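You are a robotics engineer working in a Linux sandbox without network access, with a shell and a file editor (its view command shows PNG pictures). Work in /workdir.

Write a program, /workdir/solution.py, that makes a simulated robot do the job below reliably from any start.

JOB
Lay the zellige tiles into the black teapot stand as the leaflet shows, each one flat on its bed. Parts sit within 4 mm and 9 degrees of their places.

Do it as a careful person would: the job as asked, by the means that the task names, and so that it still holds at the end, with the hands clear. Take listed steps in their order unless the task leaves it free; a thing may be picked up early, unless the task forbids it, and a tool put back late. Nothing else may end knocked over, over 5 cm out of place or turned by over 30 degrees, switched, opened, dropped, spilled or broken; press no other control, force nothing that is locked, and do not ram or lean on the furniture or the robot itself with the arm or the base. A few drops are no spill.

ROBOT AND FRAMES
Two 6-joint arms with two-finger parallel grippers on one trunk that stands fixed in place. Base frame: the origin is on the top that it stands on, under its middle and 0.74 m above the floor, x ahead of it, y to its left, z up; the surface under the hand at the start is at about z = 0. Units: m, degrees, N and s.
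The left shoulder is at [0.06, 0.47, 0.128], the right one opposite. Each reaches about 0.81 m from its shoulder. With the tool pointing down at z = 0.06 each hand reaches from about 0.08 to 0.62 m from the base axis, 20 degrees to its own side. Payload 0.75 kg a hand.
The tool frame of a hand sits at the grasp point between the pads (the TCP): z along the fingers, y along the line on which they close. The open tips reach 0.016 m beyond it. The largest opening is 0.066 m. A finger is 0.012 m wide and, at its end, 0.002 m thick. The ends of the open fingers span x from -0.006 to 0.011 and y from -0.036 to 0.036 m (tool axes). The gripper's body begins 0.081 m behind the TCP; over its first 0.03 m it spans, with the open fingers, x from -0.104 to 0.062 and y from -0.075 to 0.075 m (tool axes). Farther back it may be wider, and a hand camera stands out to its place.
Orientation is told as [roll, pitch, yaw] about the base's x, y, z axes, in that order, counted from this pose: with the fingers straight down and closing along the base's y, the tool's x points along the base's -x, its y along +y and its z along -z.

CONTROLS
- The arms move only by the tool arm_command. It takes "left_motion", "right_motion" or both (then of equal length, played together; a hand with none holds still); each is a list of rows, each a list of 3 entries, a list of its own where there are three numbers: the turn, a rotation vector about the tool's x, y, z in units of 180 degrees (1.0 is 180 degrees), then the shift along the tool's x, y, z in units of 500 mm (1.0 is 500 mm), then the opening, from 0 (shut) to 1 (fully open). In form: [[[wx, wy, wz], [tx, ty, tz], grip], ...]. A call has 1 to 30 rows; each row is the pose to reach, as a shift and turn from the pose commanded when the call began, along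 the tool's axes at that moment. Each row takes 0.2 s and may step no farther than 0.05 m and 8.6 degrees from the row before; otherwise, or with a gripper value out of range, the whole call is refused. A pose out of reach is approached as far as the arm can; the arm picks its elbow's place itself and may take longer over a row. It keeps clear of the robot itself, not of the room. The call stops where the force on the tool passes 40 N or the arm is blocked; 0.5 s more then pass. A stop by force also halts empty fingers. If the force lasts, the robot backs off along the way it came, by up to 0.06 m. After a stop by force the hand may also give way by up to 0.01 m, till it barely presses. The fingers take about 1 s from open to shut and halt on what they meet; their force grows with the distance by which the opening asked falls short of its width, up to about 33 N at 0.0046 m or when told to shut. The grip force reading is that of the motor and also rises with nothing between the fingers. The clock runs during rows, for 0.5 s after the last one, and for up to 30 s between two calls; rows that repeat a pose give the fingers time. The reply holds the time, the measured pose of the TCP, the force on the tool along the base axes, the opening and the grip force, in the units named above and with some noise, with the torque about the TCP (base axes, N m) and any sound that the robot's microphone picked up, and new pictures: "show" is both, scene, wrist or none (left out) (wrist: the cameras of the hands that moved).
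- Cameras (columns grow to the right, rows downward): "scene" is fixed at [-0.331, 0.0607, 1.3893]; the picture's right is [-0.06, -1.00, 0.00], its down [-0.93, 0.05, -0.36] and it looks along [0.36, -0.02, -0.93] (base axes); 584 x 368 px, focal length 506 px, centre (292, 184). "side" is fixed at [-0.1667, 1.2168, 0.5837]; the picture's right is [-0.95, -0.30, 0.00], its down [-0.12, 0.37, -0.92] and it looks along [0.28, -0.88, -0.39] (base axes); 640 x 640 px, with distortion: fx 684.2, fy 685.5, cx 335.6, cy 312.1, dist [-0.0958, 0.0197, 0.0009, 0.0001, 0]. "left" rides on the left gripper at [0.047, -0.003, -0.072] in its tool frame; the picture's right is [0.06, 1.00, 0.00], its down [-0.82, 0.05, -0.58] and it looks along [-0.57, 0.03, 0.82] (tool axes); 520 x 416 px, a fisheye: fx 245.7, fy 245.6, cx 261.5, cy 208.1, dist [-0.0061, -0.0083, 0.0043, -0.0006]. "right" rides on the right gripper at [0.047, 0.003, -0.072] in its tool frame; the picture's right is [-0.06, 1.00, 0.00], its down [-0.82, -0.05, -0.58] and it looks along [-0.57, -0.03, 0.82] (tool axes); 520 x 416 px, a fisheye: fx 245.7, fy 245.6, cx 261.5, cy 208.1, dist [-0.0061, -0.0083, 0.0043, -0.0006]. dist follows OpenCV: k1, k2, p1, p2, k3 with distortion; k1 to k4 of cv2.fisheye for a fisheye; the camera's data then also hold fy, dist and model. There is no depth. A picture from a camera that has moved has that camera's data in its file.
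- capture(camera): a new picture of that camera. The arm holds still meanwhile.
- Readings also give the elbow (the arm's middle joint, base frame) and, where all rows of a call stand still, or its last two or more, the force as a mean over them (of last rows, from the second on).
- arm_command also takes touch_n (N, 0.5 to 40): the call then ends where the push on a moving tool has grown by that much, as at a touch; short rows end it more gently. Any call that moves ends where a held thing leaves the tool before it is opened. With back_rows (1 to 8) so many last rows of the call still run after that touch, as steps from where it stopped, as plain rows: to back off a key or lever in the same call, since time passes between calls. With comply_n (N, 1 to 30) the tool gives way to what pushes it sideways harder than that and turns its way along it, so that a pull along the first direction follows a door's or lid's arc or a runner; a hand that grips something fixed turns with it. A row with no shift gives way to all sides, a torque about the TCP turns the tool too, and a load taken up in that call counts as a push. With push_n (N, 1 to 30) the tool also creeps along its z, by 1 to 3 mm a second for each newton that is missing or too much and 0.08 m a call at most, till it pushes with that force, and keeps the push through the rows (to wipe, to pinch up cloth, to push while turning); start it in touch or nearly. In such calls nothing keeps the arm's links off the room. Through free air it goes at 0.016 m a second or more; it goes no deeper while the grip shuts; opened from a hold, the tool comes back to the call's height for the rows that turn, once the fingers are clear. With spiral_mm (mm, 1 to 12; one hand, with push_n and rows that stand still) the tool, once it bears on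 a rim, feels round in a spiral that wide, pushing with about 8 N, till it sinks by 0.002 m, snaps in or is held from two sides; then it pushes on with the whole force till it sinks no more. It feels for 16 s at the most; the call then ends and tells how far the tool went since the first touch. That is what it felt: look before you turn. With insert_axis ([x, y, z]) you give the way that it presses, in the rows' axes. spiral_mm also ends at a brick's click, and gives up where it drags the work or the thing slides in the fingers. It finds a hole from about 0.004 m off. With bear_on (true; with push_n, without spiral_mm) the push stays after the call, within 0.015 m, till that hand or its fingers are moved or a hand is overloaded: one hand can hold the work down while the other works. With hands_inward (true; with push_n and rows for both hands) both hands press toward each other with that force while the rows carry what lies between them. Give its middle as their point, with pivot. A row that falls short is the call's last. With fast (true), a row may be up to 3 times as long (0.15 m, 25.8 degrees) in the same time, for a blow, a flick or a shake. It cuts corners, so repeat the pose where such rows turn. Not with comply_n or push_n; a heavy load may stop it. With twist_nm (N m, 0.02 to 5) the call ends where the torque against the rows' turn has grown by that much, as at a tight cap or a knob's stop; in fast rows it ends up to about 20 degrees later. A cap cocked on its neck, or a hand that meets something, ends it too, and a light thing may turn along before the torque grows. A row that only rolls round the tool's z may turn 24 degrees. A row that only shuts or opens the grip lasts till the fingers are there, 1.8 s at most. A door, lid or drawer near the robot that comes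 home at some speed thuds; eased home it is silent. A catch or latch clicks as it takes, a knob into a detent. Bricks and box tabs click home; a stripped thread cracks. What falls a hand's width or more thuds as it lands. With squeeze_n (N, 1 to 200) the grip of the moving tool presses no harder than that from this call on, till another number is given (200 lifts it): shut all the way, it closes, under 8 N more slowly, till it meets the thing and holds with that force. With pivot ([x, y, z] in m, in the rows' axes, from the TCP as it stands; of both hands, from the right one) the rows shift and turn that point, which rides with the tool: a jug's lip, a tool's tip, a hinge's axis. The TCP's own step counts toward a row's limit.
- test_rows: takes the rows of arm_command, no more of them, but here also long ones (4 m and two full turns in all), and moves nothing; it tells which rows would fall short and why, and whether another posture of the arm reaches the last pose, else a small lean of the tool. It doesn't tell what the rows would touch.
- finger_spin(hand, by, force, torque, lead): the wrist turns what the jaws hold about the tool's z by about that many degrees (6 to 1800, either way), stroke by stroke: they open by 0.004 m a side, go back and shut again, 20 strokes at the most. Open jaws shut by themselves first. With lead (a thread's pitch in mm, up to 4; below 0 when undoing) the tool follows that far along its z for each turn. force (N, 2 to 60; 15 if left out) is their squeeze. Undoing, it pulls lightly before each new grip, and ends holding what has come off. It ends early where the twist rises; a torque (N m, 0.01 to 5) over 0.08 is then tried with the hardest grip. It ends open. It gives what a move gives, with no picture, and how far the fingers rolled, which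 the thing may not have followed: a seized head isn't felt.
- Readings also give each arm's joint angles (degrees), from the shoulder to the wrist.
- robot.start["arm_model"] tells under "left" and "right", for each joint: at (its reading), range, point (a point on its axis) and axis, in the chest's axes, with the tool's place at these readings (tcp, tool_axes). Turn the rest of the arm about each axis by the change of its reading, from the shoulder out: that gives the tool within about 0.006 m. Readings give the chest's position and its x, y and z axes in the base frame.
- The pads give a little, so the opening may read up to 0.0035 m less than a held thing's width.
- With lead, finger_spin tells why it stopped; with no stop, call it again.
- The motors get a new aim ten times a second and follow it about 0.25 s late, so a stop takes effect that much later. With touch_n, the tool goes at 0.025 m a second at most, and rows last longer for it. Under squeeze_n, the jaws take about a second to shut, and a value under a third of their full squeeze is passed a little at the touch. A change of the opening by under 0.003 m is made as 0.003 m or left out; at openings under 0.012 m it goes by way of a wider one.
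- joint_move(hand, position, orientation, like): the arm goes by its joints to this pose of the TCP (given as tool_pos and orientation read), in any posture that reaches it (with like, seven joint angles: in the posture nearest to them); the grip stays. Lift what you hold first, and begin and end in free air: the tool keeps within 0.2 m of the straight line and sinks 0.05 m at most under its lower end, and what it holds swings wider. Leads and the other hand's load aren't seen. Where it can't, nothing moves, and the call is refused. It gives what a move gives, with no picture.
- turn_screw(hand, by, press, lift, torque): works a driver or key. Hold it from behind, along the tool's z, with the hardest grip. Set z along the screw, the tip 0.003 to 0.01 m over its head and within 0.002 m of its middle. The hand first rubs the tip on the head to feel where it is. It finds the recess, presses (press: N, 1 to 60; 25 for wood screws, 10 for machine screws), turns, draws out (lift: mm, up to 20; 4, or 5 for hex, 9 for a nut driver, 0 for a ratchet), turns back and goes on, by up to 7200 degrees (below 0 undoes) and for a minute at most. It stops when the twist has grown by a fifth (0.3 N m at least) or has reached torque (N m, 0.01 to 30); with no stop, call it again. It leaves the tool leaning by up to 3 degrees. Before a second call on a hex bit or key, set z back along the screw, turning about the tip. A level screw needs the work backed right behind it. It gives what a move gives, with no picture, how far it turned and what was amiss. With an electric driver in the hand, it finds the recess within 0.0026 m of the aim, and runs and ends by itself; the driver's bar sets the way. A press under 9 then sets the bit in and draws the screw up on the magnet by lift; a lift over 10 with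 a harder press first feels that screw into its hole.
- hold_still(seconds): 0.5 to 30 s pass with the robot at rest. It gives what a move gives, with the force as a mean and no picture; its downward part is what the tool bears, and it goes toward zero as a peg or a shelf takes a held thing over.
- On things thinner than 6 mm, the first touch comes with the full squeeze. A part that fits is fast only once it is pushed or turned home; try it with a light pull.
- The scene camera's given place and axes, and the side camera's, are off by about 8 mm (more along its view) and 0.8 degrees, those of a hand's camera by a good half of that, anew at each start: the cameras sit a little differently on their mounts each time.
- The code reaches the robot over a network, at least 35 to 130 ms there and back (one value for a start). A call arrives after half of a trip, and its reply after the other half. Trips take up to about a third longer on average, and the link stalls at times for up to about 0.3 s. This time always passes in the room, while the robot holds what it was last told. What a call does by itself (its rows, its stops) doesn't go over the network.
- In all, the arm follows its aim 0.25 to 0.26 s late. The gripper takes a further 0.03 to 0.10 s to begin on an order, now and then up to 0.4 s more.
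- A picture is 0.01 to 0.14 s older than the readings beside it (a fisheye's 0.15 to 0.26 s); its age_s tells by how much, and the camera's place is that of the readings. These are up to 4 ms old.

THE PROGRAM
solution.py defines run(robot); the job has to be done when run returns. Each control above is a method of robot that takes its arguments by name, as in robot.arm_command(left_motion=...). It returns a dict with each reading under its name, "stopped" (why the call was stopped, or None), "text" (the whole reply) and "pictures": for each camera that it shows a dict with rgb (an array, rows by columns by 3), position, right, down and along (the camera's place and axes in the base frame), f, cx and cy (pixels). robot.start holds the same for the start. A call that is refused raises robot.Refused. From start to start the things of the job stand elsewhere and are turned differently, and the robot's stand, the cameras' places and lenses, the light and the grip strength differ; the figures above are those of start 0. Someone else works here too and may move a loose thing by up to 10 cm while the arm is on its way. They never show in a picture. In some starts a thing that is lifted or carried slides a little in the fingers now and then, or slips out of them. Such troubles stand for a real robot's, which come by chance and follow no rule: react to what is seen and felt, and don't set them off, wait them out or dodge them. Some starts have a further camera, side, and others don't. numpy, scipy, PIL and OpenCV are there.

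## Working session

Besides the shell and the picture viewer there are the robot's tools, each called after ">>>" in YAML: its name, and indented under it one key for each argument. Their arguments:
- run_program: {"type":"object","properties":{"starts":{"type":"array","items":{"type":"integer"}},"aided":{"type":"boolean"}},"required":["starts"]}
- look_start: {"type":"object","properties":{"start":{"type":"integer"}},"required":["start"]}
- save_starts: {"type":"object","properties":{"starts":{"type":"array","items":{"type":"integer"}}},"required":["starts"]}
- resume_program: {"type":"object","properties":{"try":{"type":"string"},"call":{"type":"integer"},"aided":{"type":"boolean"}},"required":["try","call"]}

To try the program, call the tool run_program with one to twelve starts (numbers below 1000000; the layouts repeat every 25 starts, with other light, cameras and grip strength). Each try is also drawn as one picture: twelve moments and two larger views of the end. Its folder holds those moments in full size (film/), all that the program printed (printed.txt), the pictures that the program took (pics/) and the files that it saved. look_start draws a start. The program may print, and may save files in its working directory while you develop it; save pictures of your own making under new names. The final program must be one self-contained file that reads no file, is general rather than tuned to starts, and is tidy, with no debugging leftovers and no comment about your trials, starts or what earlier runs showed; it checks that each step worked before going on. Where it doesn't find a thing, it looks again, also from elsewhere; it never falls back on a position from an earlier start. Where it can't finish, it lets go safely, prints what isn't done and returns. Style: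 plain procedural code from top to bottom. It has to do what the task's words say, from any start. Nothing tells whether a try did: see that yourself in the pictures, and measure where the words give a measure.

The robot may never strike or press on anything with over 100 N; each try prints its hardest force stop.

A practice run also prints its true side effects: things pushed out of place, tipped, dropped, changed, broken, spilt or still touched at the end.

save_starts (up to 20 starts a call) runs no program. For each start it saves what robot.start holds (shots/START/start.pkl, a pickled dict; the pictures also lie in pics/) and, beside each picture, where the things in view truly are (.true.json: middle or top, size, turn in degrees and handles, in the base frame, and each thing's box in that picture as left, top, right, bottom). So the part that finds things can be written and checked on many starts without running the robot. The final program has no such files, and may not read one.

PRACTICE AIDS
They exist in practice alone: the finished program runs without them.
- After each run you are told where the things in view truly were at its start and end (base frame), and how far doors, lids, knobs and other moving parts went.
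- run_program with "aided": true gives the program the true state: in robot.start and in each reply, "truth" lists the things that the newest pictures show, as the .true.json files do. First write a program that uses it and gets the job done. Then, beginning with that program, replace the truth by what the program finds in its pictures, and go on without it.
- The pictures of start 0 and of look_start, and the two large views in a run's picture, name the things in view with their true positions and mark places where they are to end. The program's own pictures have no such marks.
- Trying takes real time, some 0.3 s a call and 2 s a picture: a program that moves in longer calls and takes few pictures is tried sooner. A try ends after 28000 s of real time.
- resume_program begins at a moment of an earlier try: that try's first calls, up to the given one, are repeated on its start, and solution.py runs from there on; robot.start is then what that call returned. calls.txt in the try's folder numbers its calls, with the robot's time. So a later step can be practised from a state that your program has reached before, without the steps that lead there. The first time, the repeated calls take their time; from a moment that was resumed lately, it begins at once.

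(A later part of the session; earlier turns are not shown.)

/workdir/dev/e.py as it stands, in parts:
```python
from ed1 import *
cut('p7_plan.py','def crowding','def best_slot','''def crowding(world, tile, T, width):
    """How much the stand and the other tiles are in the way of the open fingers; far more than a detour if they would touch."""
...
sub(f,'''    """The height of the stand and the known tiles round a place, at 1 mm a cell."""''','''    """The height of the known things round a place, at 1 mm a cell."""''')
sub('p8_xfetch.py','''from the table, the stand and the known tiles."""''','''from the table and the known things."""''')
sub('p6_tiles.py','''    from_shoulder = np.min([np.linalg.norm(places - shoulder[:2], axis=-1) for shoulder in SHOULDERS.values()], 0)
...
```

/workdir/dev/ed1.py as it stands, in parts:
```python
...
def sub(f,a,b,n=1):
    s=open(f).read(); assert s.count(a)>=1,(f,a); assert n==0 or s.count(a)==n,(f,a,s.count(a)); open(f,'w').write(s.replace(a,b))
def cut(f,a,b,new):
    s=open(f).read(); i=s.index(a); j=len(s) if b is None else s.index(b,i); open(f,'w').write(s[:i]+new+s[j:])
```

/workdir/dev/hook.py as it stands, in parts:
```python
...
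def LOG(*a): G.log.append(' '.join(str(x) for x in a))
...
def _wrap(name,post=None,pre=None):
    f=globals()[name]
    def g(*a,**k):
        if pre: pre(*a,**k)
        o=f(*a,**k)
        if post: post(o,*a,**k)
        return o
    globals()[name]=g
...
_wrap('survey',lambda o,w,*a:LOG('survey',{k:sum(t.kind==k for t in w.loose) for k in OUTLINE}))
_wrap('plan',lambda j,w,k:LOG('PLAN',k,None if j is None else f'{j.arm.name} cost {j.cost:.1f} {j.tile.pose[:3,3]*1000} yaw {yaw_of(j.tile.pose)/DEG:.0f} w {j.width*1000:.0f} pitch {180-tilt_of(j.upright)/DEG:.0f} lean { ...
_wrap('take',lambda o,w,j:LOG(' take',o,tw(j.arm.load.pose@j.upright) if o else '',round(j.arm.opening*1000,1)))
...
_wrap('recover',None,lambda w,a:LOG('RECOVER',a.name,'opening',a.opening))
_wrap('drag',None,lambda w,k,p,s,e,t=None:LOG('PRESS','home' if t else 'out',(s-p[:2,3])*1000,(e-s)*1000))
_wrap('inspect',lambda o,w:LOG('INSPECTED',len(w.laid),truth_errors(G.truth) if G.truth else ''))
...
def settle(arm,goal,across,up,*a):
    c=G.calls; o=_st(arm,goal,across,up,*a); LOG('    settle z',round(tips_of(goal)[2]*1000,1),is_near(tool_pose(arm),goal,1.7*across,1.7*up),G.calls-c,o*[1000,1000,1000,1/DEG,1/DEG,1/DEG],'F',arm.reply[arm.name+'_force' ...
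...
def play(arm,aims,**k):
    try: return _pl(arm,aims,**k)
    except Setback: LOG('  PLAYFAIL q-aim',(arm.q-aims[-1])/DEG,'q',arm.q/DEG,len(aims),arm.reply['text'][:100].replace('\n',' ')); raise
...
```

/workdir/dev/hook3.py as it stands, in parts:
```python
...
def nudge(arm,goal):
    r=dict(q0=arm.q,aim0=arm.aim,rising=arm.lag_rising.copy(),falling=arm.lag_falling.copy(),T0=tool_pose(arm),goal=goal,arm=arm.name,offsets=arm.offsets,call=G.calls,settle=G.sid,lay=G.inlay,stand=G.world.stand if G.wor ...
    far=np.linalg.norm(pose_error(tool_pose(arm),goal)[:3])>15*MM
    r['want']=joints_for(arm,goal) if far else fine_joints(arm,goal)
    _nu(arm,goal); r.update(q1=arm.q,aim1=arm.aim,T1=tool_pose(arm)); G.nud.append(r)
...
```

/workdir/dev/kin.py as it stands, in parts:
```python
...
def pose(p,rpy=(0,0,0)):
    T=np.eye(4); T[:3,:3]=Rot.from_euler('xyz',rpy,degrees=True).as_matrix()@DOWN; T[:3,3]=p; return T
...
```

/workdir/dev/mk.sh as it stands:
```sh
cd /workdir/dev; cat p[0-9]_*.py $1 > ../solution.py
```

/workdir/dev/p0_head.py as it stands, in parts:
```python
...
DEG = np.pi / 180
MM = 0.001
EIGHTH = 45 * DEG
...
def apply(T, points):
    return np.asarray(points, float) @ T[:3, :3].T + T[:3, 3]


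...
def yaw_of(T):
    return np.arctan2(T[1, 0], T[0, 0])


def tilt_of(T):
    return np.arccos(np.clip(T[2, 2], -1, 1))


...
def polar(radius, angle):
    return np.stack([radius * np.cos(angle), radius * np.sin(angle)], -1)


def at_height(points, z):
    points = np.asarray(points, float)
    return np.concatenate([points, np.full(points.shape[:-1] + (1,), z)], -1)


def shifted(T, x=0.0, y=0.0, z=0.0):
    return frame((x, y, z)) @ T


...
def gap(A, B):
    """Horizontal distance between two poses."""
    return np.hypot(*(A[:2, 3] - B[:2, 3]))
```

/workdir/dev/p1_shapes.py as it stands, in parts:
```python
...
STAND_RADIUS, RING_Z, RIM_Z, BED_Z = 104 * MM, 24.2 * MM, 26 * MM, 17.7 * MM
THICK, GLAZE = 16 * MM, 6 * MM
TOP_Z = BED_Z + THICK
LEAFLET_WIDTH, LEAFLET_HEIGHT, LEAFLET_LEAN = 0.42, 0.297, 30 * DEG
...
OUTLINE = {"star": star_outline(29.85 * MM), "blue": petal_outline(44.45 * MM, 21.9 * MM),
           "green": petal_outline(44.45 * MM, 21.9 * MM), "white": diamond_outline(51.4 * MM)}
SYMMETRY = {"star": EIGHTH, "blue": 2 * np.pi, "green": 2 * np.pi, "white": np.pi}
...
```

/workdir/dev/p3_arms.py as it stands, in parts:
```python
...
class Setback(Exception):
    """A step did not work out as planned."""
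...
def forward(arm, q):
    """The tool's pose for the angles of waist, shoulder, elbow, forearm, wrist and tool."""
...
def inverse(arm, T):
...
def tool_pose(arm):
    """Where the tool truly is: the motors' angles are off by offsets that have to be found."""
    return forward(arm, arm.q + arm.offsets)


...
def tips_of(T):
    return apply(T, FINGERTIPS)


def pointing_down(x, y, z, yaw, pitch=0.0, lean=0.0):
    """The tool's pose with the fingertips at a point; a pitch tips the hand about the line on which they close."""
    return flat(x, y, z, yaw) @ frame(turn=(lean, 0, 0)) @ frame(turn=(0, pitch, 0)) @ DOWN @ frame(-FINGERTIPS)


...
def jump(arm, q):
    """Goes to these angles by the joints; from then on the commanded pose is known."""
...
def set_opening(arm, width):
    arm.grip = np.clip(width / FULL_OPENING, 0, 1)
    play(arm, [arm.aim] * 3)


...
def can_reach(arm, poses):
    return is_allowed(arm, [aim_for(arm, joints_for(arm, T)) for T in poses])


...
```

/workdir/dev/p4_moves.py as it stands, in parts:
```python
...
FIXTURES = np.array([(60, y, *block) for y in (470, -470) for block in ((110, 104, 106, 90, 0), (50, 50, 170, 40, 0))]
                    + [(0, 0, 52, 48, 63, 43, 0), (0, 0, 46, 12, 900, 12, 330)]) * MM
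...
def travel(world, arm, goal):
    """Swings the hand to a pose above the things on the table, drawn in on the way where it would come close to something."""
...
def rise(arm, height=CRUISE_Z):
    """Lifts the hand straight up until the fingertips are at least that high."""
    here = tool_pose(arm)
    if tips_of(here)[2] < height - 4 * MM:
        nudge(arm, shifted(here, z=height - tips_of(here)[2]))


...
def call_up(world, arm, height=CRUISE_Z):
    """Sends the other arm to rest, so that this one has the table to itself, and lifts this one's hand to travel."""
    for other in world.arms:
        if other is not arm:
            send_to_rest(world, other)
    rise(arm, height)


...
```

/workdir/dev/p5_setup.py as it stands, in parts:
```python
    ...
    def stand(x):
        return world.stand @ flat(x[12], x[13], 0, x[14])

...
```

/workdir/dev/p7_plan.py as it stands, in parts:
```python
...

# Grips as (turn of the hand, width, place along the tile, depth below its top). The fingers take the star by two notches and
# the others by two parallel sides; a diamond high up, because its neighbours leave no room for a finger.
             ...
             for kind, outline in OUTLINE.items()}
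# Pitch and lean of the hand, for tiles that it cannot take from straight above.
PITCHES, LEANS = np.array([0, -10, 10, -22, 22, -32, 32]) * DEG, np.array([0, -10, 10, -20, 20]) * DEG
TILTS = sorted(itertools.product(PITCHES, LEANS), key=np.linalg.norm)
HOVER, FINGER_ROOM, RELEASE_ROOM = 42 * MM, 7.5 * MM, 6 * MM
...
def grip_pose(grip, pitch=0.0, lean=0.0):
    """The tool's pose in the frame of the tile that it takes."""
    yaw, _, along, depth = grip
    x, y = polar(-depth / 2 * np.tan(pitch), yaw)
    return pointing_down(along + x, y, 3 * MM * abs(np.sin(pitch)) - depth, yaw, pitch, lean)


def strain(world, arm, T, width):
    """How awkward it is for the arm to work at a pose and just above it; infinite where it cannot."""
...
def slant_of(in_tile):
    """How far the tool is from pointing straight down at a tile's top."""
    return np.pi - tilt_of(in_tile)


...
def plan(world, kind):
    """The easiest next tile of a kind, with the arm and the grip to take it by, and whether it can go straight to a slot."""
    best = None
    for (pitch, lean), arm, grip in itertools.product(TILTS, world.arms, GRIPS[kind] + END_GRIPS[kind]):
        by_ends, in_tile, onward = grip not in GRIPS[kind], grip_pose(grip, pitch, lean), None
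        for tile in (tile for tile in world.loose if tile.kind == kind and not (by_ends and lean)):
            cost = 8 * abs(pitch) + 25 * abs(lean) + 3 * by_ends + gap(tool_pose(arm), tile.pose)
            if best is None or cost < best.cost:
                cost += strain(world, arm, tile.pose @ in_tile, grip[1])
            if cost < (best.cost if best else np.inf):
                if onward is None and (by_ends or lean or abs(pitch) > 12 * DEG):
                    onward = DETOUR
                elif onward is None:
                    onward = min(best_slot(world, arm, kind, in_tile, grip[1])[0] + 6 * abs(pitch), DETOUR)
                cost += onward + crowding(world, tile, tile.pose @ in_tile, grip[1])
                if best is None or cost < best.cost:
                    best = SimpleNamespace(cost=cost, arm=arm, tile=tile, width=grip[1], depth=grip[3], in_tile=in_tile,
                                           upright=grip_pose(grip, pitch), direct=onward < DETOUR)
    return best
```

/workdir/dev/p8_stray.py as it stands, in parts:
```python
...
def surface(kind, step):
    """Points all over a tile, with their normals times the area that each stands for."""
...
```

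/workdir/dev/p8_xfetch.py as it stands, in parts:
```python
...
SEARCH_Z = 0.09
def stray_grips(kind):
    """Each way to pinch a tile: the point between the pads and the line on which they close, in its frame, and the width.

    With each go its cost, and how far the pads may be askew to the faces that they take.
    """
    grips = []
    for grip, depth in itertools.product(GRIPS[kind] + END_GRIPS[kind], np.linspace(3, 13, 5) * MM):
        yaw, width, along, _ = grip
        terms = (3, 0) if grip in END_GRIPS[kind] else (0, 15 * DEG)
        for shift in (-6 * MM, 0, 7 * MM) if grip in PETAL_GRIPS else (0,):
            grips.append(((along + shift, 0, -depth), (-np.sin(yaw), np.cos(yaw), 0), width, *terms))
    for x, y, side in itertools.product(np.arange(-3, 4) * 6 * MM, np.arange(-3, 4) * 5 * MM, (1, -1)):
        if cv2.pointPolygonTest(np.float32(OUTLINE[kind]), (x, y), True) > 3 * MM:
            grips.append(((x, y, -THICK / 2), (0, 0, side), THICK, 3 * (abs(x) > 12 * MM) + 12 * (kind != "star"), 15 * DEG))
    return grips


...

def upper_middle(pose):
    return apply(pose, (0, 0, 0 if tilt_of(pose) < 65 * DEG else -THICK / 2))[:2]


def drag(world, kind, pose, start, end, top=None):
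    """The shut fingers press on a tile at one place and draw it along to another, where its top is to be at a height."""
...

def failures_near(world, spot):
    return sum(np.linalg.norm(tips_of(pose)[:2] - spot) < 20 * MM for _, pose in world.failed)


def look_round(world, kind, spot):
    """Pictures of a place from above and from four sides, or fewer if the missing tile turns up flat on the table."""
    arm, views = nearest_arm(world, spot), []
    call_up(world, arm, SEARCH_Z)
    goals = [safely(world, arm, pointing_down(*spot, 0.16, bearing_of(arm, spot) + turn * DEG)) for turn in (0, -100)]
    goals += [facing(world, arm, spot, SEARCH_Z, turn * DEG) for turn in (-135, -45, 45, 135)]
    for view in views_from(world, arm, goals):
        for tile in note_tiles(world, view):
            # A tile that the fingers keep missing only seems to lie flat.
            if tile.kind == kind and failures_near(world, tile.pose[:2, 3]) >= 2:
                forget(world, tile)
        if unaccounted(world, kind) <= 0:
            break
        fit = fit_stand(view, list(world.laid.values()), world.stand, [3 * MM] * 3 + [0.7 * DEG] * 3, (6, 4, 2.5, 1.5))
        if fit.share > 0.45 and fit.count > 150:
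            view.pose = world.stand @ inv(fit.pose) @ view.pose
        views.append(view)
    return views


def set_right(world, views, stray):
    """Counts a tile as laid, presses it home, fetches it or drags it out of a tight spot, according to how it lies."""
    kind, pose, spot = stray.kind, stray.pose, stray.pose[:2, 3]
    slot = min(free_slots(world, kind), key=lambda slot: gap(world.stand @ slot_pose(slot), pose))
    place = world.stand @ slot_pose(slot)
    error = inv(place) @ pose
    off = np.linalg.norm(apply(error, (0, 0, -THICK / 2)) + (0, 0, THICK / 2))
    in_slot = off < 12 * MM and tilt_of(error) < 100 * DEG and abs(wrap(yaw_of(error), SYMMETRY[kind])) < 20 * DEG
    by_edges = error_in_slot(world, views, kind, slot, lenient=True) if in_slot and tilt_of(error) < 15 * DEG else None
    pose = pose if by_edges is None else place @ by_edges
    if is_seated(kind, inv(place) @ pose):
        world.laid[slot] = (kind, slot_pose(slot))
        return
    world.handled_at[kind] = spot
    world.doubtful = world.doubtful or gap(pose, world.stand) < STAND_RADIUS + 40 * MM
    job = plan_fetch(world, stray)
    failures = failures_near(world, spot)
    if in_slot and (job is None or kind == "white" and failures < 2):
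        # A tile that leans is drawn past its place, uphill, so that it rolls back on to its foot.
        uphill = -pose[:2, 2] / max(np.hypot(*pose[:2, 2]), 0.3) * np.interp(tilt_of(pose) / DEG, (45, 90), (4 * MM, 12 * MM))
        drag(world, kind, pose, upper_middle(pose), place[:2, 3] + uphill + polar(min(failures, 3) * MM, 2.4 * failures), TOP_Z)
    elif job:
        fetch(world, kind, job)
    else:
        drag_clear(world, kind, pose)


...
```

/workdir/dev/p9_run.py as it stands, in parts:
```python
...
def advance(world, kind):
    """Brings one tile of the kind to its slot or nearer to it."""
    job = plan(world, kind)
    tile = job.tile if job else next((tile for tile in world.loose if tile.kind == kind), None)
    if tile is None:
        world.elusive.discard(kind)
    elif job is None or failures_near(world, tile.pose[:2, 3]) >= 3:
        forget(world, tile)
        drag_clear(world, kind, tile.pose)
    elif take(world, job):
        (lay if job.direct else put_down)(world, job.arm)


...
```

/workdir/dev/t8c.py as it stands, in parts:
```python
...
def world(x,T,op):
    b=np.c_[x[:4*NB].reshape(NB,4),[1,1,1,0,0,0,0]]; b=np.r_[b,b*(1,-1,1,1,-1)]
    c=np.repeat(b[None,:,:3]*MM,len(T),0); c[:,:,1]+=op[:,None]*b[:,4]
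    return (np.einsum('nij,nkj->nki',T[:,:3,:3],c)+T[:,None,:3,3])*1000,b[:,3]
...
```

```bash
cd /workdir/dev; cp -r /workdir/dev /tmp/dev_bak9 2>/dev/null; cat ed1.py; cat hook5.py; cat > /tmp/e1.py <<'E'
import sys; sys.path.insert(0,'/workdir/dev')
from ed1 import *
cut('p7_plan.py','# Grips as (turn','# Pitch and lean','''# Grips as (turn of the hand, width, place along the pads, depth below the top). The fingers take the star by two notches and
# the others by two parallel sides; a diamond high up, because its neighbours leave no room for a finger.
PETAL_GRIPS = [(0, 21.9 * MM, -2 * MM, 9 * MM), (np.pi, 21.9 * MM, 2 * MM, 9 * MM)]
GRIPS = {"star": [((k + 0.5) * EIGHTH, 49.7 * MM, 0, 10 * MM) for k in range(8)], "blue": PETAL_GRIPS, "green": PETAL_GRIPS,
         "white": [(k * EIGHTH / 2, 19.8 * MM, 0, 6 * MM) for k in (1, -1, 7, -7)]}
# Grips by the two ends and grips off the middle, which only serve to fetch a tile out of a tight spot.
END_GRIPS = {kind: [(yaw, np.ptp(outline[:, 0]), 0, 9 * MM) for yaw in (np.pi / 2, -np.pi / 2) if kind != "star"]
             for kind, outline in OUTLINE.items()}
SHIFTS = {"star": (), "blue": (-10 * MM, 10 * MM), "green": (-10 * MM, 10 * MM), "white": (-6.5 * MM, 6.5 * MM)}
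SHIFTED_GRIPS = {kind: [(yaw, width, along + shift, 9 * MM) for yaw, width, along, _ in GRIPS[kind] for shift in shifts]
                 for kind, shifts in SHIFTS.items()}
''')
sub('p7_plan.py','''    x, y = polar(-depth / 2 * np.tan(pitch), yaw)
    return pointing_down(along + x, y, 3 * MM''','''    return pointing_down(*polar(along - depth / 2 * np.tan(pitch), yaw), 3 * MM''')
sub('p7_plan.py','''GRIPS[kind] + END_GRIPS[kind]):
        by_ends, in_tile, onward = grip not in GRIPS[kind], grip_pose(grip, pitch, lean), None
        for tile in (tile for tile in world.loose if tile.kind == kind and not (by_ends and lean)):
            cost = 8 * abs(pitch) + 25 * abs(lean) + 3 * by_ends + gap(tool_pose(arm), tile.pose)
''','''GRIPS[kind] + END_GRIPS[kind] + SHIFTED_GRIPS[kind]):
        makeshift, in_tile, onward = grip not in GRIPS[kind], grip_pose(grip, pitch, lean), None
        for tile in (tile for tile in world.loose if tile.kind == kind and not (lean and grip in END_GRIPS[kind])):
            cost = 8 * abs(pitch) + 25 * abs(lean) + 3 * makeshift + gap(tool_pose(arm), tile.pose)
''')
sub('p7_plan.py','if onward is None and (by_ends or lean','if onward is None and (makeshift or lean')
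sub('p8_xfetch.py','''        for shift in (-6 * MM, 0, 7 * MM) if grip in PETAL_GRIPS else (0,):
            grips.append(((along + shift, 0, -depth),''','''        for shift in (-6 * MM, 0, 7 * MM) if grip in PETAL_GRIPS else (0,):
            grips.append((polar(along, yaw) @ np.eye(2, 3) + (shift, 0, -depth),''')
cut('p8_xfetch.py','def upper_middle','def failures_near','''def reach_over(world, kind, pose, ahead=(0, 0)):
    """Brings the shut fingers of a hand to just above a tile's middle, or ahead of it; gives the arm and where they touch."""
    spot = apply(pose, (0, 0, 0 if tilt_of(pose) < 65 * DEG else -THICK / 2))[:2] + ahead
    points = apply(pose, surface(kind, 2 * MM)[0])
    height = points[np.linalg.norm(points[:, :2] - spot, axis=1) < 4 * MM, 2].max()
    touches = [pointing_down(*spot, height + 5 * MM * abs(np.sin(pitch)), yaw_of(pose) + k * np.pi / 2, pitch, lean)
               for k in range(4) for pitch, lean in TILTS]
    options = [(strain(world, arm, T, 0) + 8 * slant_of(T), arm, T) for arm in world.arms for T in touches]
    options.sort(key=lambda option: option[0])
    world.failed.append(options[0][1:])
    for _, arm, touch in (option for option in options[:15] if option[0] < np.inf):
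        call_up(world, arm, SEARCH_Z)
        set_opening(arm, 0)
        with contextlib.suppress(NoWay):
            travel(world, arm, shifted(touch, z=HOVER))
            if can_reach(arm, [shifted(touch, z=20 * MM), shifted(touch, z=-3 * MM)]):
                settle(arm, shifted(touch, z=points[:, 2].max() - height + 3 * MM), 1.2 * MM, 2 * MM)
                return arm, touch
    raise Setback(f"the {kind} tile lies where no hand can get at it")


def press_home(world, kind, pose, end):
    """Presses on a tile that has not sunk into its slot and draws it to a place, down to the height of the others."""
    arm, touch = reach_over(world, kind, pose)
    way = np.r_[end, TOP_Z] - tips_of(touch)
    for share in (0, 0, 0.5, 1, 1):
        nudge(arm, shifted(touch, *(share * way - (0, 0, 2.5 * MM))))
    rise(arm)


def drag_clear(world, kind, pose):
    """Presses lightly on a tile that no grip gets at and draws it into the open; lengthwise, so that it does not tip over."""
    spot = pose[:2, 3]
    drums = np.array([(*world.stand[:2, 3], STAND_RADIUS)] + [(*tile.pose[:2, 3], 20 * MM) for tile in world.loose]
                     + [(x, y, half_width + 30 * MM) for x, y, _, half_width in FIXTURES[:, :4]]
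                     + [(*apply(world.leaflet, (0, y, 0))[:2], 30 * MM) for y in np.linspace(-0.5, 0.5, 15) * LEAFLET_WIDTH])
    step = max(polar(40 * MM, yaw_of(pose) + np.arange(0, 2 * np.pi - 0.01, min(SYMMETRY[kind], np.pi))),
               key=lambda step: np.min(np.linalg.norm(spot + step - drums[:, :2], axis=1) - drums[:, 2]))
    world.handled_at[kind] = spot + step / 2
    arm, touch = reach_over(world, kind, pose, step / 10)
    start = forward(arm, arm.aim)
    play(arm, [inverse(arm, shifted(start, *share * step)) for share in np.clip(np.arange(-6, 18) / 16, 0, 1)], push_n=2)
    rise(arm)
    jump(arm, arm.aim)


''')
sub('p8_xfetch.py','''def look_round(''','''def is_time_to_drag(world, spot):
    return failures_near(world, spot) % 8 == 7


def look_round(''')
sub('p8_xfetch.py','''drag(world, kind, pose, upper_middle(pose), place[:2, 3] + uphill + polar(min(failures, 3) * MM, 2.4 * failures), TOP_Z)
    elif job:''','''press_home(world, kind, pose, place[:2, 3] + uphill + polar(min(failures, 3) * MM, 2.4 * failures))
    elif job and (in_slot or not is_time_to_drag(world, spot)):''')
sub('p9_run.py','failures_near(world, tile.pose[:2, 3]) >= 3','is_time_to_drag(world, tile.pose[:2, 3])')
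sub('hook.py','''_wrap('drag',None,lambda w,k,p,s,e,t=None:LOG('PRESS','home' if t else 'out',(s-p[:2,3])*1000,(e-s)*1000))''','''_wrap('press_home',None,lambda w,k,p,e:LOG('PRESS home',(e-p[:2,3])*1000))
_wrap('drag_clear',None,lambda w,k,p:LOG('PRESS drag',k,p[:3,3]*1000,round(yaw_of(p)/DEG)))''')
sub('hook.py',"w {j.width*1000:.0f} pitch","w {j.width*1000:.0f} at {tips_of(j.in_tile)[:2]*1000} pitch")
E
python /tmp/e1.py; sh mk.sh; python lint.py 130
```

```text
import re
def sub(f,a,b,n=1):
    s=open(f).read(); assert s.count(a)>=1,(f,a); assert n==0 or s.count(a)==n,(f,a,s.count(a)); open(f,'w').write(s.replace(a,b))
def cut(f,a,b,new):
    s=open(f).read(); i=s.index(a); j=len(s) if b is None else s.index(b,i); open(f,'w').write(s[:i]+new+s[j:])

# ======== dev hooks
import pickle,time,traceback,io,builtins
np.set_printoptions(precision=1,suppress=True,linewidth=200)
G=SimpleNamespace(log=[],pics=[],world=None,n=0,calls=0,truth=None,sb=[])
def LOG(*a): G.log.append(' '.join(str(x) for x in a))
def print(*a): LOG('PRINT call',G.calls,*a); G.sb.append(' '.join(map(str,a)))
def tw(T): return twist_of(T)*[1000,1000,1000,1/DEG,1/DEG,1/DEG]
def _wrap(name,post=None,pre=None):
    f=globals()[name]
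    def g(*a,**k):
        if pre: pre(*a,**k)
        o=f(*a,**k)
        if post: post(o,*a,**k)
        return o
    globals()[name]=g
def _look(v,arm):
    p=dict(arm.reply['pictures'][arm.name]); p['rgb']=cv2.imencode('.png',np.asarray(p['rgb'],np.uint8))[1]
    w=G.world; v.idx=len(G.pics); v.pose0=v.pose; G.truth=arm.reply.get('truth')
    G.pics.append(dict(pic=p,tool=tool_pose(arm),mount=arm.mount,opening=arm.opening,arm=arm.name,truth=arm.reply.get('truth'),time=arm.reply['time'],fits=[],call=G.calls,
        laid=dict(w.laid) if w else {},stand=w.stand if w else None,leaflet=w.leaflet if w else None,load=(arm.load.kind,arm.load.pose) if arm.load else None))
    LOG(f'  pic {v.idx} call {G.calls} t={arm.reply["time"]:.0f} {arm.name} tips',tips_of(tool_pose(arm))*1000,'open',round(arm.opening*1000,1))
_wrap('look',_look)
class Spy:
    def __init__(s,r): s.r=r; s.start=r.start; s.Refused=r.Refused
    def __getattr__(s,n):
        def f(**k):
            o=getattr(s.r,n)(**k); G.calls+=1
            if o.get('stopped'): LOG('  STOP call',G.calls,o['stopped'],'|',{k:v for k,v in o.items() if 'tool_pos' in k or 'grip_w' in k})
            for key,v in o.items():
                if any(x in key for x in ('sound','heard','microphone','short','reach')) and (n!='test_rows' or 'short' in key): LOG('  NOTE call',G.calls,key,str(v)[:140])
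            return o
        return f
_wrap('fit_offsets',lambda o,w,s:LOG('   offsets',o,len(s),'shift',np.abs([tips_of(forward(a,q+a.offsets))-tips_of(forward(a,q)) for a,q,_,_ in s]).max(0)*1000))
_wrap('overview',lambda o,w:LOG('   overview',o[1][:2,3]*1000))
def _su(o,w): G.world=w; LOG('setup',[a.offsets/DEG for a in w.arms],tw(w.stand),tw(w.leaflet))
_wrap('set_up',_su)
_fp=fit_pose
def fit_pose(views,edges_at,pose,*a,**k):
    o=_fp(views,edges_at,pose,*a,**k); G.last=o
    for view in views:
        if G.world is not None and hasattr(view,'idx'):
            e=moved_edges(view.pose0@inv(view.pose)@o.pose,edges_at(o.pose,apply(inv(o.pose),view.pose[:3,3])))[:,:3].astype(np.float32)
            F=G.pics[view.idx]['fits']; F.append(((o.pose,o.share,o.count),e))
    return o
_wrap('survey',lambda o,w,*a:LOG('survey',{k:sum(t.kind==k for t in w.loose) for k in OUTLINE}))
_wrap('plan',lambda j,w,k:LOG('PLAN',k,None if j is None else f'{j.arm.name} cost {j.cost:.1f} {j.tile.pose[:3,3]*1000} yaw {yaw_of(j.tile.pose)/DEG:.0f} w {j.width*1000:.0f} pitch {180-tilt_of(j.upright)/DEG:.0f} lean {np.linalg.norm(turn_of(inv(j.upright)@j.in_tile))/DEG:.0f} direct {j.direct} room {room_from_robot(j.tile.pose@j.in_tile,min(j.width+.015,.066))*1000:.0f}'))
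_wrap('take',lambda o,w,j:LOG(' take',o,tw(j.arm.load.pose@j.upright) if o else '',round(j.arm.opening*1000,1)))
def _h0(v,arm): G.h=arm.load.pose
def _h1(o,v,arm):
    f=[x for x in G.pics[v.idx]['fits'] if np.allclose(x[0][0],tool_pose(arm)@arm.load.pose)][0]; n=len(G.pics[v.idx]['fits']); G.pics[v.idx]['fits']=[f]
    LOG('   held d',tw(frame(-FINGERTIPS)@arm.load.pose@inv(G.h)@frame(FINGERTIPS)),f'{f[0][1]:.2f} n{n}','tile',(tool_pose(arm)@arm.load.pose)[:3,3]*1000)
_wrap('see_held',_h1,_h0)
_wrap('see_stand',lambda o,w,v,e,s:LOG('   stand d',tw(inv(e)@o),round(G.last.share,2),round(G.last.count)))
_wrap('look_at_stand',lambda o,w,*a:LOG('   look_at_stand',tw(w.stand),round(G.last.share,2),round(G.last.count)))
_wrap('best_stopover',lambda o,*a:LOG(' stopover',None if o is None else (tips_of(o)*1000,round(slant_of(o)/DEG),round(tilt_of(o@a[1].load.pose)/DEG))))
_wrap('recover',None,lambda w,a:LOG('RECOVER',a.name,'opening',a.opening))
_wrap('drag',None,lambda w,k,p,s,e,t=None:LOG('PRESS','home' if t else 'out',(s-p[:2,3])*1000,(e-s)*1000))
_wrap('inspect',lambda o,w:LOG('INSPECTED',len(w.laid),truth_errors(G.truth) if G.truth else ''))
_st=settle
def settle(arm,goal,across,up,*a):
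    c=G.calls; o=_st(arm,goal,across,up,*a); LOG('    settle z',round(tips_of(goal)[2]*1000,1),is_near(tool_pose(arm),goal,1.7*across,1.7*up),G.calls-c,o*[1000,1000,1000,1/DEG,1/DEG,1/DEG],'F',arm.reply[arm.name+'_force']); return o
def truth_errors(tr,only=None):
    st=[t for t in tr if 'stand' in t['name']]
    if not st: return
    S=flat(*st[0]['centre'][:2],0,yaw_of(G.world.stand)+wrap(st[0]['yaw']*DEG-yaw_of(G.world.stand),EIGHTH)); out=[]
    for t in tr:
        if 'tile' not in t['name']: continue
        P=inv(S)@flat(*t['centre'],t['yaw']*DEG)
        if np.hypot(*P[:2,3])>0.12: continue
        k={'star':'star','peta':'blue','diam':'white'}[t['name'][:4]]
        sl=min(SLOTS[k]+(SLOTS['green'] if k=='blue' else []),key=lambda s:gap(slot_pose(s),P)); E=inv(slot_pose(sl))@P
        if only is None or only==sl: out.append(f"{t['name'][0]}({E[0,3]*1000:.1f},{E[1,3]*1000:.1f},{wrap(yaw_of(E),SYMMETRY[k])/DEG:.0f}d,z{t['centre'][2]*1000:.0f},t{t['tilt']})")
    return ' '.join(out)
_wrap('error_in_slot',lambda o,w,vs,kind,slot,*a,**k:LOG(' SEATED',len(vs),is_seated(kind,o),kind,round(slot[1]/DEG),tw(inv(slot_pose(slot))@G.last.pose),f'{G.last.share:.2f} {G.last.count:.0f}',truth_errors(G.truth,slot) if G.truth else ''))
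_wrap('search',None,lambda w,k:LOG('SEARCH',k,w.handled_at.get(k)))
_wrap('rescue',lambda o,*a:LOG(' rescue ->',o),lambda w,k,s,*a:LOG(' rescue',k,np.array(s)*1000))
def near_truth(c):
    T=[t for g in G.pics[-6:] for t in (g['truth'] or []) if 'tile' in t['name']]
    if not T: return ''
    st=[t for g in G.pics[-6:] for t in g['truth'] if 'stand' in t['name']]
    off=np.r_[np.array(st[-1]['centre'][:2])-G.world.stand[:2,3],0] if st else 0
    t=min(T[::-1],key=lambda t:np.linalg.norm(t['centre']-off-c)); return f"truth {t['name'][:4]} err {(c+off-t['centre'])*1000} tilt {t['tilt']}"
def _fs(o,w,ev,kind,place):
    c=apply(o.pose,(0,0,-THICK/2)); LOG('   stray',kind,c*1000,f'r {gap(frame(c),G.world.stand)*1000:.0f} tilt {tilt_of(o.pose)/DEG:.0f} score {o.score*1e6:.0f} share {o.share:.2f}',near_truth(c) if o.share>.3 else '')
    w=G.world; G.pics[-1].setdefault('strays',[]).append(dict(kind=kind,pose=o.pose,share=o.share,n=len(ev),place=place,loose=[(t.kind,t.pose) for t in w.loose]))
_wrap('fit_stray',_fs)
_wrap('plan_fetch',lambda j,w,s:(LOG('FETCH',None if j is None else f'{j.arm.name} cost {j.cost:.1f} w {j.width*1000:.0f} open {j.opening*1000:.0f} tool {slant_of(j.goal)/DEG:.0f} slant {slant_of(j.in_tile)/DEG:.0f} at {tips_of(j.in_tile)*1000}'),G.pics[-1].update(fetch=(s.kind,s.pose))))
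_wrap('put_down',None,lambda w,a:LOG(' put_down opening',round(a.opening*1000,1)))
_pl=play
def play(arm,aims,**k):
    try: return _pl(arm,aims,**k)
    except Setback: LOG('  PLAYFAIL q-aim',(arm.q-aims[-1])/DEG,'q',arm.q/DEG,len(aims),arm.reply['text'][:100].replace('\n',' ')); raise
_run=run
def run(robot):
    t0=time.process_time()
    try: _run(Spy(robot))
    except BaseException: LOG(traceback.format_exc()); builtins.print(traceback.format_exc()[-400:])
    finally:
        open('log.txt','w').write('\n'.join(G.log)+'\n'); pickle.dump(G.pics,open('pics.pkl','wb'))
        builtins.print('laid',len(G.world.laid) if G.world else None,'cpu',round(time.process_time()-t0),'setbacks',len(G.sb))

class Done(BaseException): pass
_wrap('nudge',lambda o,arm,g:LOG('     nudge tips',tips_of(tool_pose(arm))*1000,'goal',tips_of(g)*1000,'slant',round(slant_of(g)/DEG),'F',arm.reply[arm.name+'_force']))
def advance(world,kind):
    def r(t): return min(np.linalg.norm(t.pose[:2,3]-S[:2]) for S in SHOULDERS.values())
    for t in sorted(world.loose,key=r)[:3]:
        r0=r(t); forget(world,t)
        try:
            drag_clear(world,t.kind,t.pose); search(world,t.kind)
            n=min(world.loose,key=lambda o:gap(o.pose,t.pose))
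            builtins.print(t.kind,f'r {r0*1000:.0f} -> {r(n)*1000:.0f} moved {gap(n.pose,t.pose)*1000:.0f} turned {wrap(yaw_of(n.pose)-yaw_of(t.pose),SYMMETRY[t.kind])/DEG:.0f}')
        except Setback as e: builtins.print(t.kind,r0,e)
    raise Done
def run(robot):
    try: _run(Spy(robot))
    except Done: pass
    finally: open('log.txt','w').write('\n'.join(G.log)+'\n')
UNUSED run
UNUSED LOCAL drag_clear touch
1827 lines
```

```bash
cd /workdir/dev; cat > /tmp/e1.py <<'E'
import sys; sys.path.insert(0,'/workdir/dev')
from ed1 import *
sub('p8_xfetch.py','''        for shift in (-6 * MM, 0, 7 * MM) if grip in PETAL_GRIPS else (0,):
            grips.append((polar(along, yaw) @ np.eye(2, 3) + (shift, 0, -depth),''','''        for shift in (-6.5 * MM, 0, 6.5 * MM) if grip in PETAL_GRIPS else (0,):
            grips.append((at_height(polar(along + shift, yaw), -depth),''')
sub('p8_xfetch.py','''    arm, touch = reach_over(world, kind, pose, step / 10)''','''    arm, _ = reach_over(world, kind, pose, step / 10)''')
s=open('hook5.py').read(); tail=s[s.index('class Done'):]
open('tail5.py','w').write('\n'+tail+'''
_pl5=play
def play(arm,aims,**k):
    t0=tips_of(tool_pose(arm))
    try: return _pl5(arm,aims,**k)
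    finally:
        if 'push_n' in k: LOG('  PUSH',t0*1000,tips_of(tool_pose(arm))*1000,'q-aim',(arm.q-arm.aim)/DEG,arm.reply['text'].replace('\\n',' | ')[:900])
''')
E
python /tmp/e1.py; cat hook.py tail5.py > hook5.py; sh mk.sh; python lint.py 130; sh mk.sh hook5.py
```

```text
UNUSED run
1827 lines
```

>>> run_program:
  starts: [338,362,370]
  aided: true

```text
start 338: the program ran to its end; ended at 203 s after 116 calls; force stops 0; side effects: none; picture: runs/046_start338/film.png
truly, at the start (base frame, m): teapot stand middle [0.333, -0.002, 0.013], turned -73.0 degrees; star tile middle [0.142, 0.1, 0.008], turned 68.0 degrees; petal tile middle [0.247, 0.256, 0.008], turned -106.0 degrees; diamond tile middle [0.152, 0.306, 0.008], turned 28.0 degrees; diamond tile middle [0.324, 0.256, 0.008], turned 13.0 degrees; petal tile middle [0.076, 0.18, 0.008], turned -164.0 degrees; diamond tile middle [0.358, -0.35, 0.008], turned -107.0 degrees; diamond tile middle [0.079, -0.345, 0.008], turned 152.0 degrees; diamond tile middle [0.466, 0.225, 0.008], turned 27.0 degrees; petal tile middle [0.13, -0.003, 0.008], turned 107.0 degrees; diamond tile middle [0.184, 0.212, 0.008], turned 165.0 degrees; petal tile middle [0.548, 0.407, 0.008], turned 126.0 degrees; diamond tile middle [0.319, -0.184, 0.008], turned -174.0 degrees; diamond tile middle [0.194, -0.322, 0.008], turned -115.0 degrees; petal tile middle [0.3, -0.322, 0.008], turned -28.0 degrees; petal tile middle [0.226, -0.198, 0.008], turned -79.0 degrees
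truly, at the end (base frame, m): teapot stand middle [0.333, -0.002, 0.013], turned -73.0 degrees; star tile middle [0.142, 0.1, 0.008], turned 68.0 degrees; petal tile middle [0.247, 0.256, 0.008], turned -106.0 degrees; diamond tile middle [0.181, 0.325, 0.008], turned 28.0 degrees; diamond tile middle [0.324, 0.256, 0.008], turned 13.0 degrees; petal tile middle [0.076, 0.18, 0.008], turned -164.0 degrees; diamond tile middle [0.358, -0.35, 0.008], turned -107.0 degrees; diamond tile middle [0.053, -0.339, 0.008], turned 152.0 degrees; diamond tile middle [0.466, 0.225, 0.008], turned 27.0 degrees; petal tile middle [0.13, -0.003, 0.008], turned 107.0 degrees; diamond tile middle [0.184, 0.212, 0.008], turned 165.0 degrees; petal tile middle [0.548, 0.407, 0.008], turned 126.0 degrees; diamond tile middle [0.319, -0.184, 0.008], turned -174.0 degrees; diamond tile middle [0.194, -0.322, 0.008], turned -115.0 degrees; petal tile middle [0.3, -0.322, 0.008], turned -28.0 degrees; petal tile middle [0.226, -0.198, 0.008], turned -79.0 degrees
white r 128 -> 135 moved 26 turned 0
green r 168 -> 195 moved 32 turned 0
white r 185 -> 184 moved 39 turned 1

start 362: the program ran to its end; ended at 188 s after 111 calls; force stops 0; side effects: none; picture: runs/046_start362/film.png
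truly, at the start (base frame, m): teapot stand middle [0.312, 0.076, 0.013], turned -86.0 degrees; star tile middle [0.156, -0.103, 0.008], turned 27.0 degrees; petal tile middle [0.346, 0.284, 0.008], turned 179.0 degrees; diamond tile middle [0.181, 0.446, 0.008], turned -49.0 degrees; diamond tile middle [0.509, 0.353, 0.008], turned 170.0 degrees; petal tile middle [0.442, 0.564, 0.008], turned 88.0 degrees; diamond tile middle [0.349, -0.093, 0.008], turned -68.0 degrees; diamond tile middle [0.517, -0.199, 0.008], turned -155.0 degrees; diamond tile middle [0.417, 0.323, 0.008], turned 6.0 degrees; petal tile middle [0.09, -0.258, 0.008], turned -113.0 degrees; diamond tile middle [0.308, 0.603, 0.008], turned 75.0 degrees; petal tile middle [0.291, 0.367, 0.008], turned -116.0 degrees; diamond tile middle [0.509, -0.256, 0.008], turned 165.0 degrees; diamond tile middle [0.12, 0.088, 0.008], turned -164.0 degrees; petal tile middle [0.239, -0.339, 0.008], turned 130.0 degrees; petal tile middle [0.318, -0.456, 0.008], turned 36.0 degrees
truly, at the end (base frame, m): teapot stand middle [0.312, 0.076, 0.013], turned -86.0 degrees; star tile middle [0.156, -0.103, 0.008], turned 27.0 degrees; petal tile middle [0.346, 0.284, 0.008], turned 179.0 degrees; diamond tile middle [0.188, 0.447, 0.008], turned -43.0 degrees; diamond tile middle [0.509, 0.353, 0.008], turned 170.0 degrees; petal tile middle [0.442, 0.564, 0.008], turned 88.0 degrees; diamond tile middle [0.349, -0.093, 0.008], turned -68.0 degrees; diamond tile middle [0.517, -0.199, 0.008], turned -155.0 degrees; diamond tile middle [0.417, 0.323, 0.008], turned 6.0 degrees; petal tile middle [0.102, -0.227, 0.008], turned -114.0 degrees; diamond tile middle [0.308, 0.603, 0.008], turned 75.0 degrees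; petal tile middle [0.291, 0.367, 0.008], turned -116.0 degrees; diamond tile middle [0.509, -0.256, 0.008], turned 165.0 degrees; diamond tile middle [0.12, 0.088, 0.008], turned -164.0 degrees; petal tile middle [0.259, -0.367, 0.008], turned 129.0 degrees; petal tile middle [0.318, -0.456, 0.008], turned 36.0 degrees
white r 120 -> 127 moved 7 turned 6
green r 212 -> 243 moved 32 turned -3
green r 222 -> 221 moved 1 turned -1

start 370: the program ran to its end; ended at 256 s after 150 calls; force stops 0; side effects: none; picture: runs/046_start370/film.png
truly, at the start (base frame, m): teapot stand middle [0.226, -0.092, 0.013], turned -89.0 degrees; star tile middle [0.34, -0.257, 0.008], turned 158.0 degrees; petal tile middle [0.291, 0.229, 0.008], turned -112.0 degrees; diamond tile middle [0.241, 0.117, 0.008], turned -92.0 degrees; diamond tile middle [0.136, 0.364, 0.008], turned -20.0 degrees; petal tile middle [0.313, 0.093, 0.008], turned -100.0 degrees; diamond tile middle [0.46, -0.278, 0.008], turned -81.0 degrees; diamond tile middle [0.29, -0.416, 0.008], turned -108.0 degrees; diamond tile middle [0.411, 0.385, 0.008], turned -45.0 degrees; petal tile middle [0.401, -0.447, 0.008], turned -39.0 degrees; diamond tile middle [0.15, 0.05, 0.008], turned -150.0 degrees; petal tile middle [0.199, 0.222, 0.008], turned -148.0 degrees; diamond tile middle [0.397, -0.126, 0.008], turned -32.0 degrees; diamond tile middle [0.286, -0.358, 0.008], turned 8.0 degrees; petal tile middle [0.124, -0.353, 0.008], turned 60.0 degrees; petal tile middle [0.33, -0.491, 0.008], turned 152.0 degrees
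truly, at the end (base frame, m): teapot stand middle [0.226, -0.092, 0.013], turned -89.0 degrees; star tile middle [0.34, -0.257, 0.008], turned 158.0 degrees; petal tile middle [0.291, 0.229, 0.008], turned -112.0 degrees; diamond tile middle [0.241, 0.117, 0.008], turned -92.0 degrees; diamond tile middle [0.327, 0.31, 0.01], turned 15.0 degrees; petal tile middle [0.313, 0.093, 0.008], turned -100.0 degrees; diamond tile middle [0.46, -0.278, 0.008], turned -81.0 degrees; diamond tile middle [0.28, -0.452, 0.008], turned -108.0 degrees; diamond tile middle [0.411, 0.385, 0.008], turned -45.0 degrees; petal tile middle [0.401, -0.447, 0.008], turned -39.0 degrees; diamond tile middle [0.15, 0.05, 0.008], turned -150.0 degrees; petal tile middle [0.199, 0.222, 0.008], turned -148.0 degrees; diamond tile middle [0.397, -0.126, 0.008], turned -32.0 degrees; diamond tile middle [0.286, -0.358, 0.008], turned 8.0 degrees; petal tile middle [0.139, -0.325, 0.008], turned 60.0 degrees; petal tile middle [0.33, -0.491, 0.008], turned 152.0 degrees
white 0.1286729879568148 the left arm did not get there: out of reach
green r 139 -> 170 moved 32 turned -1
white r 248 -> 245 moved 4 turned -0
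```

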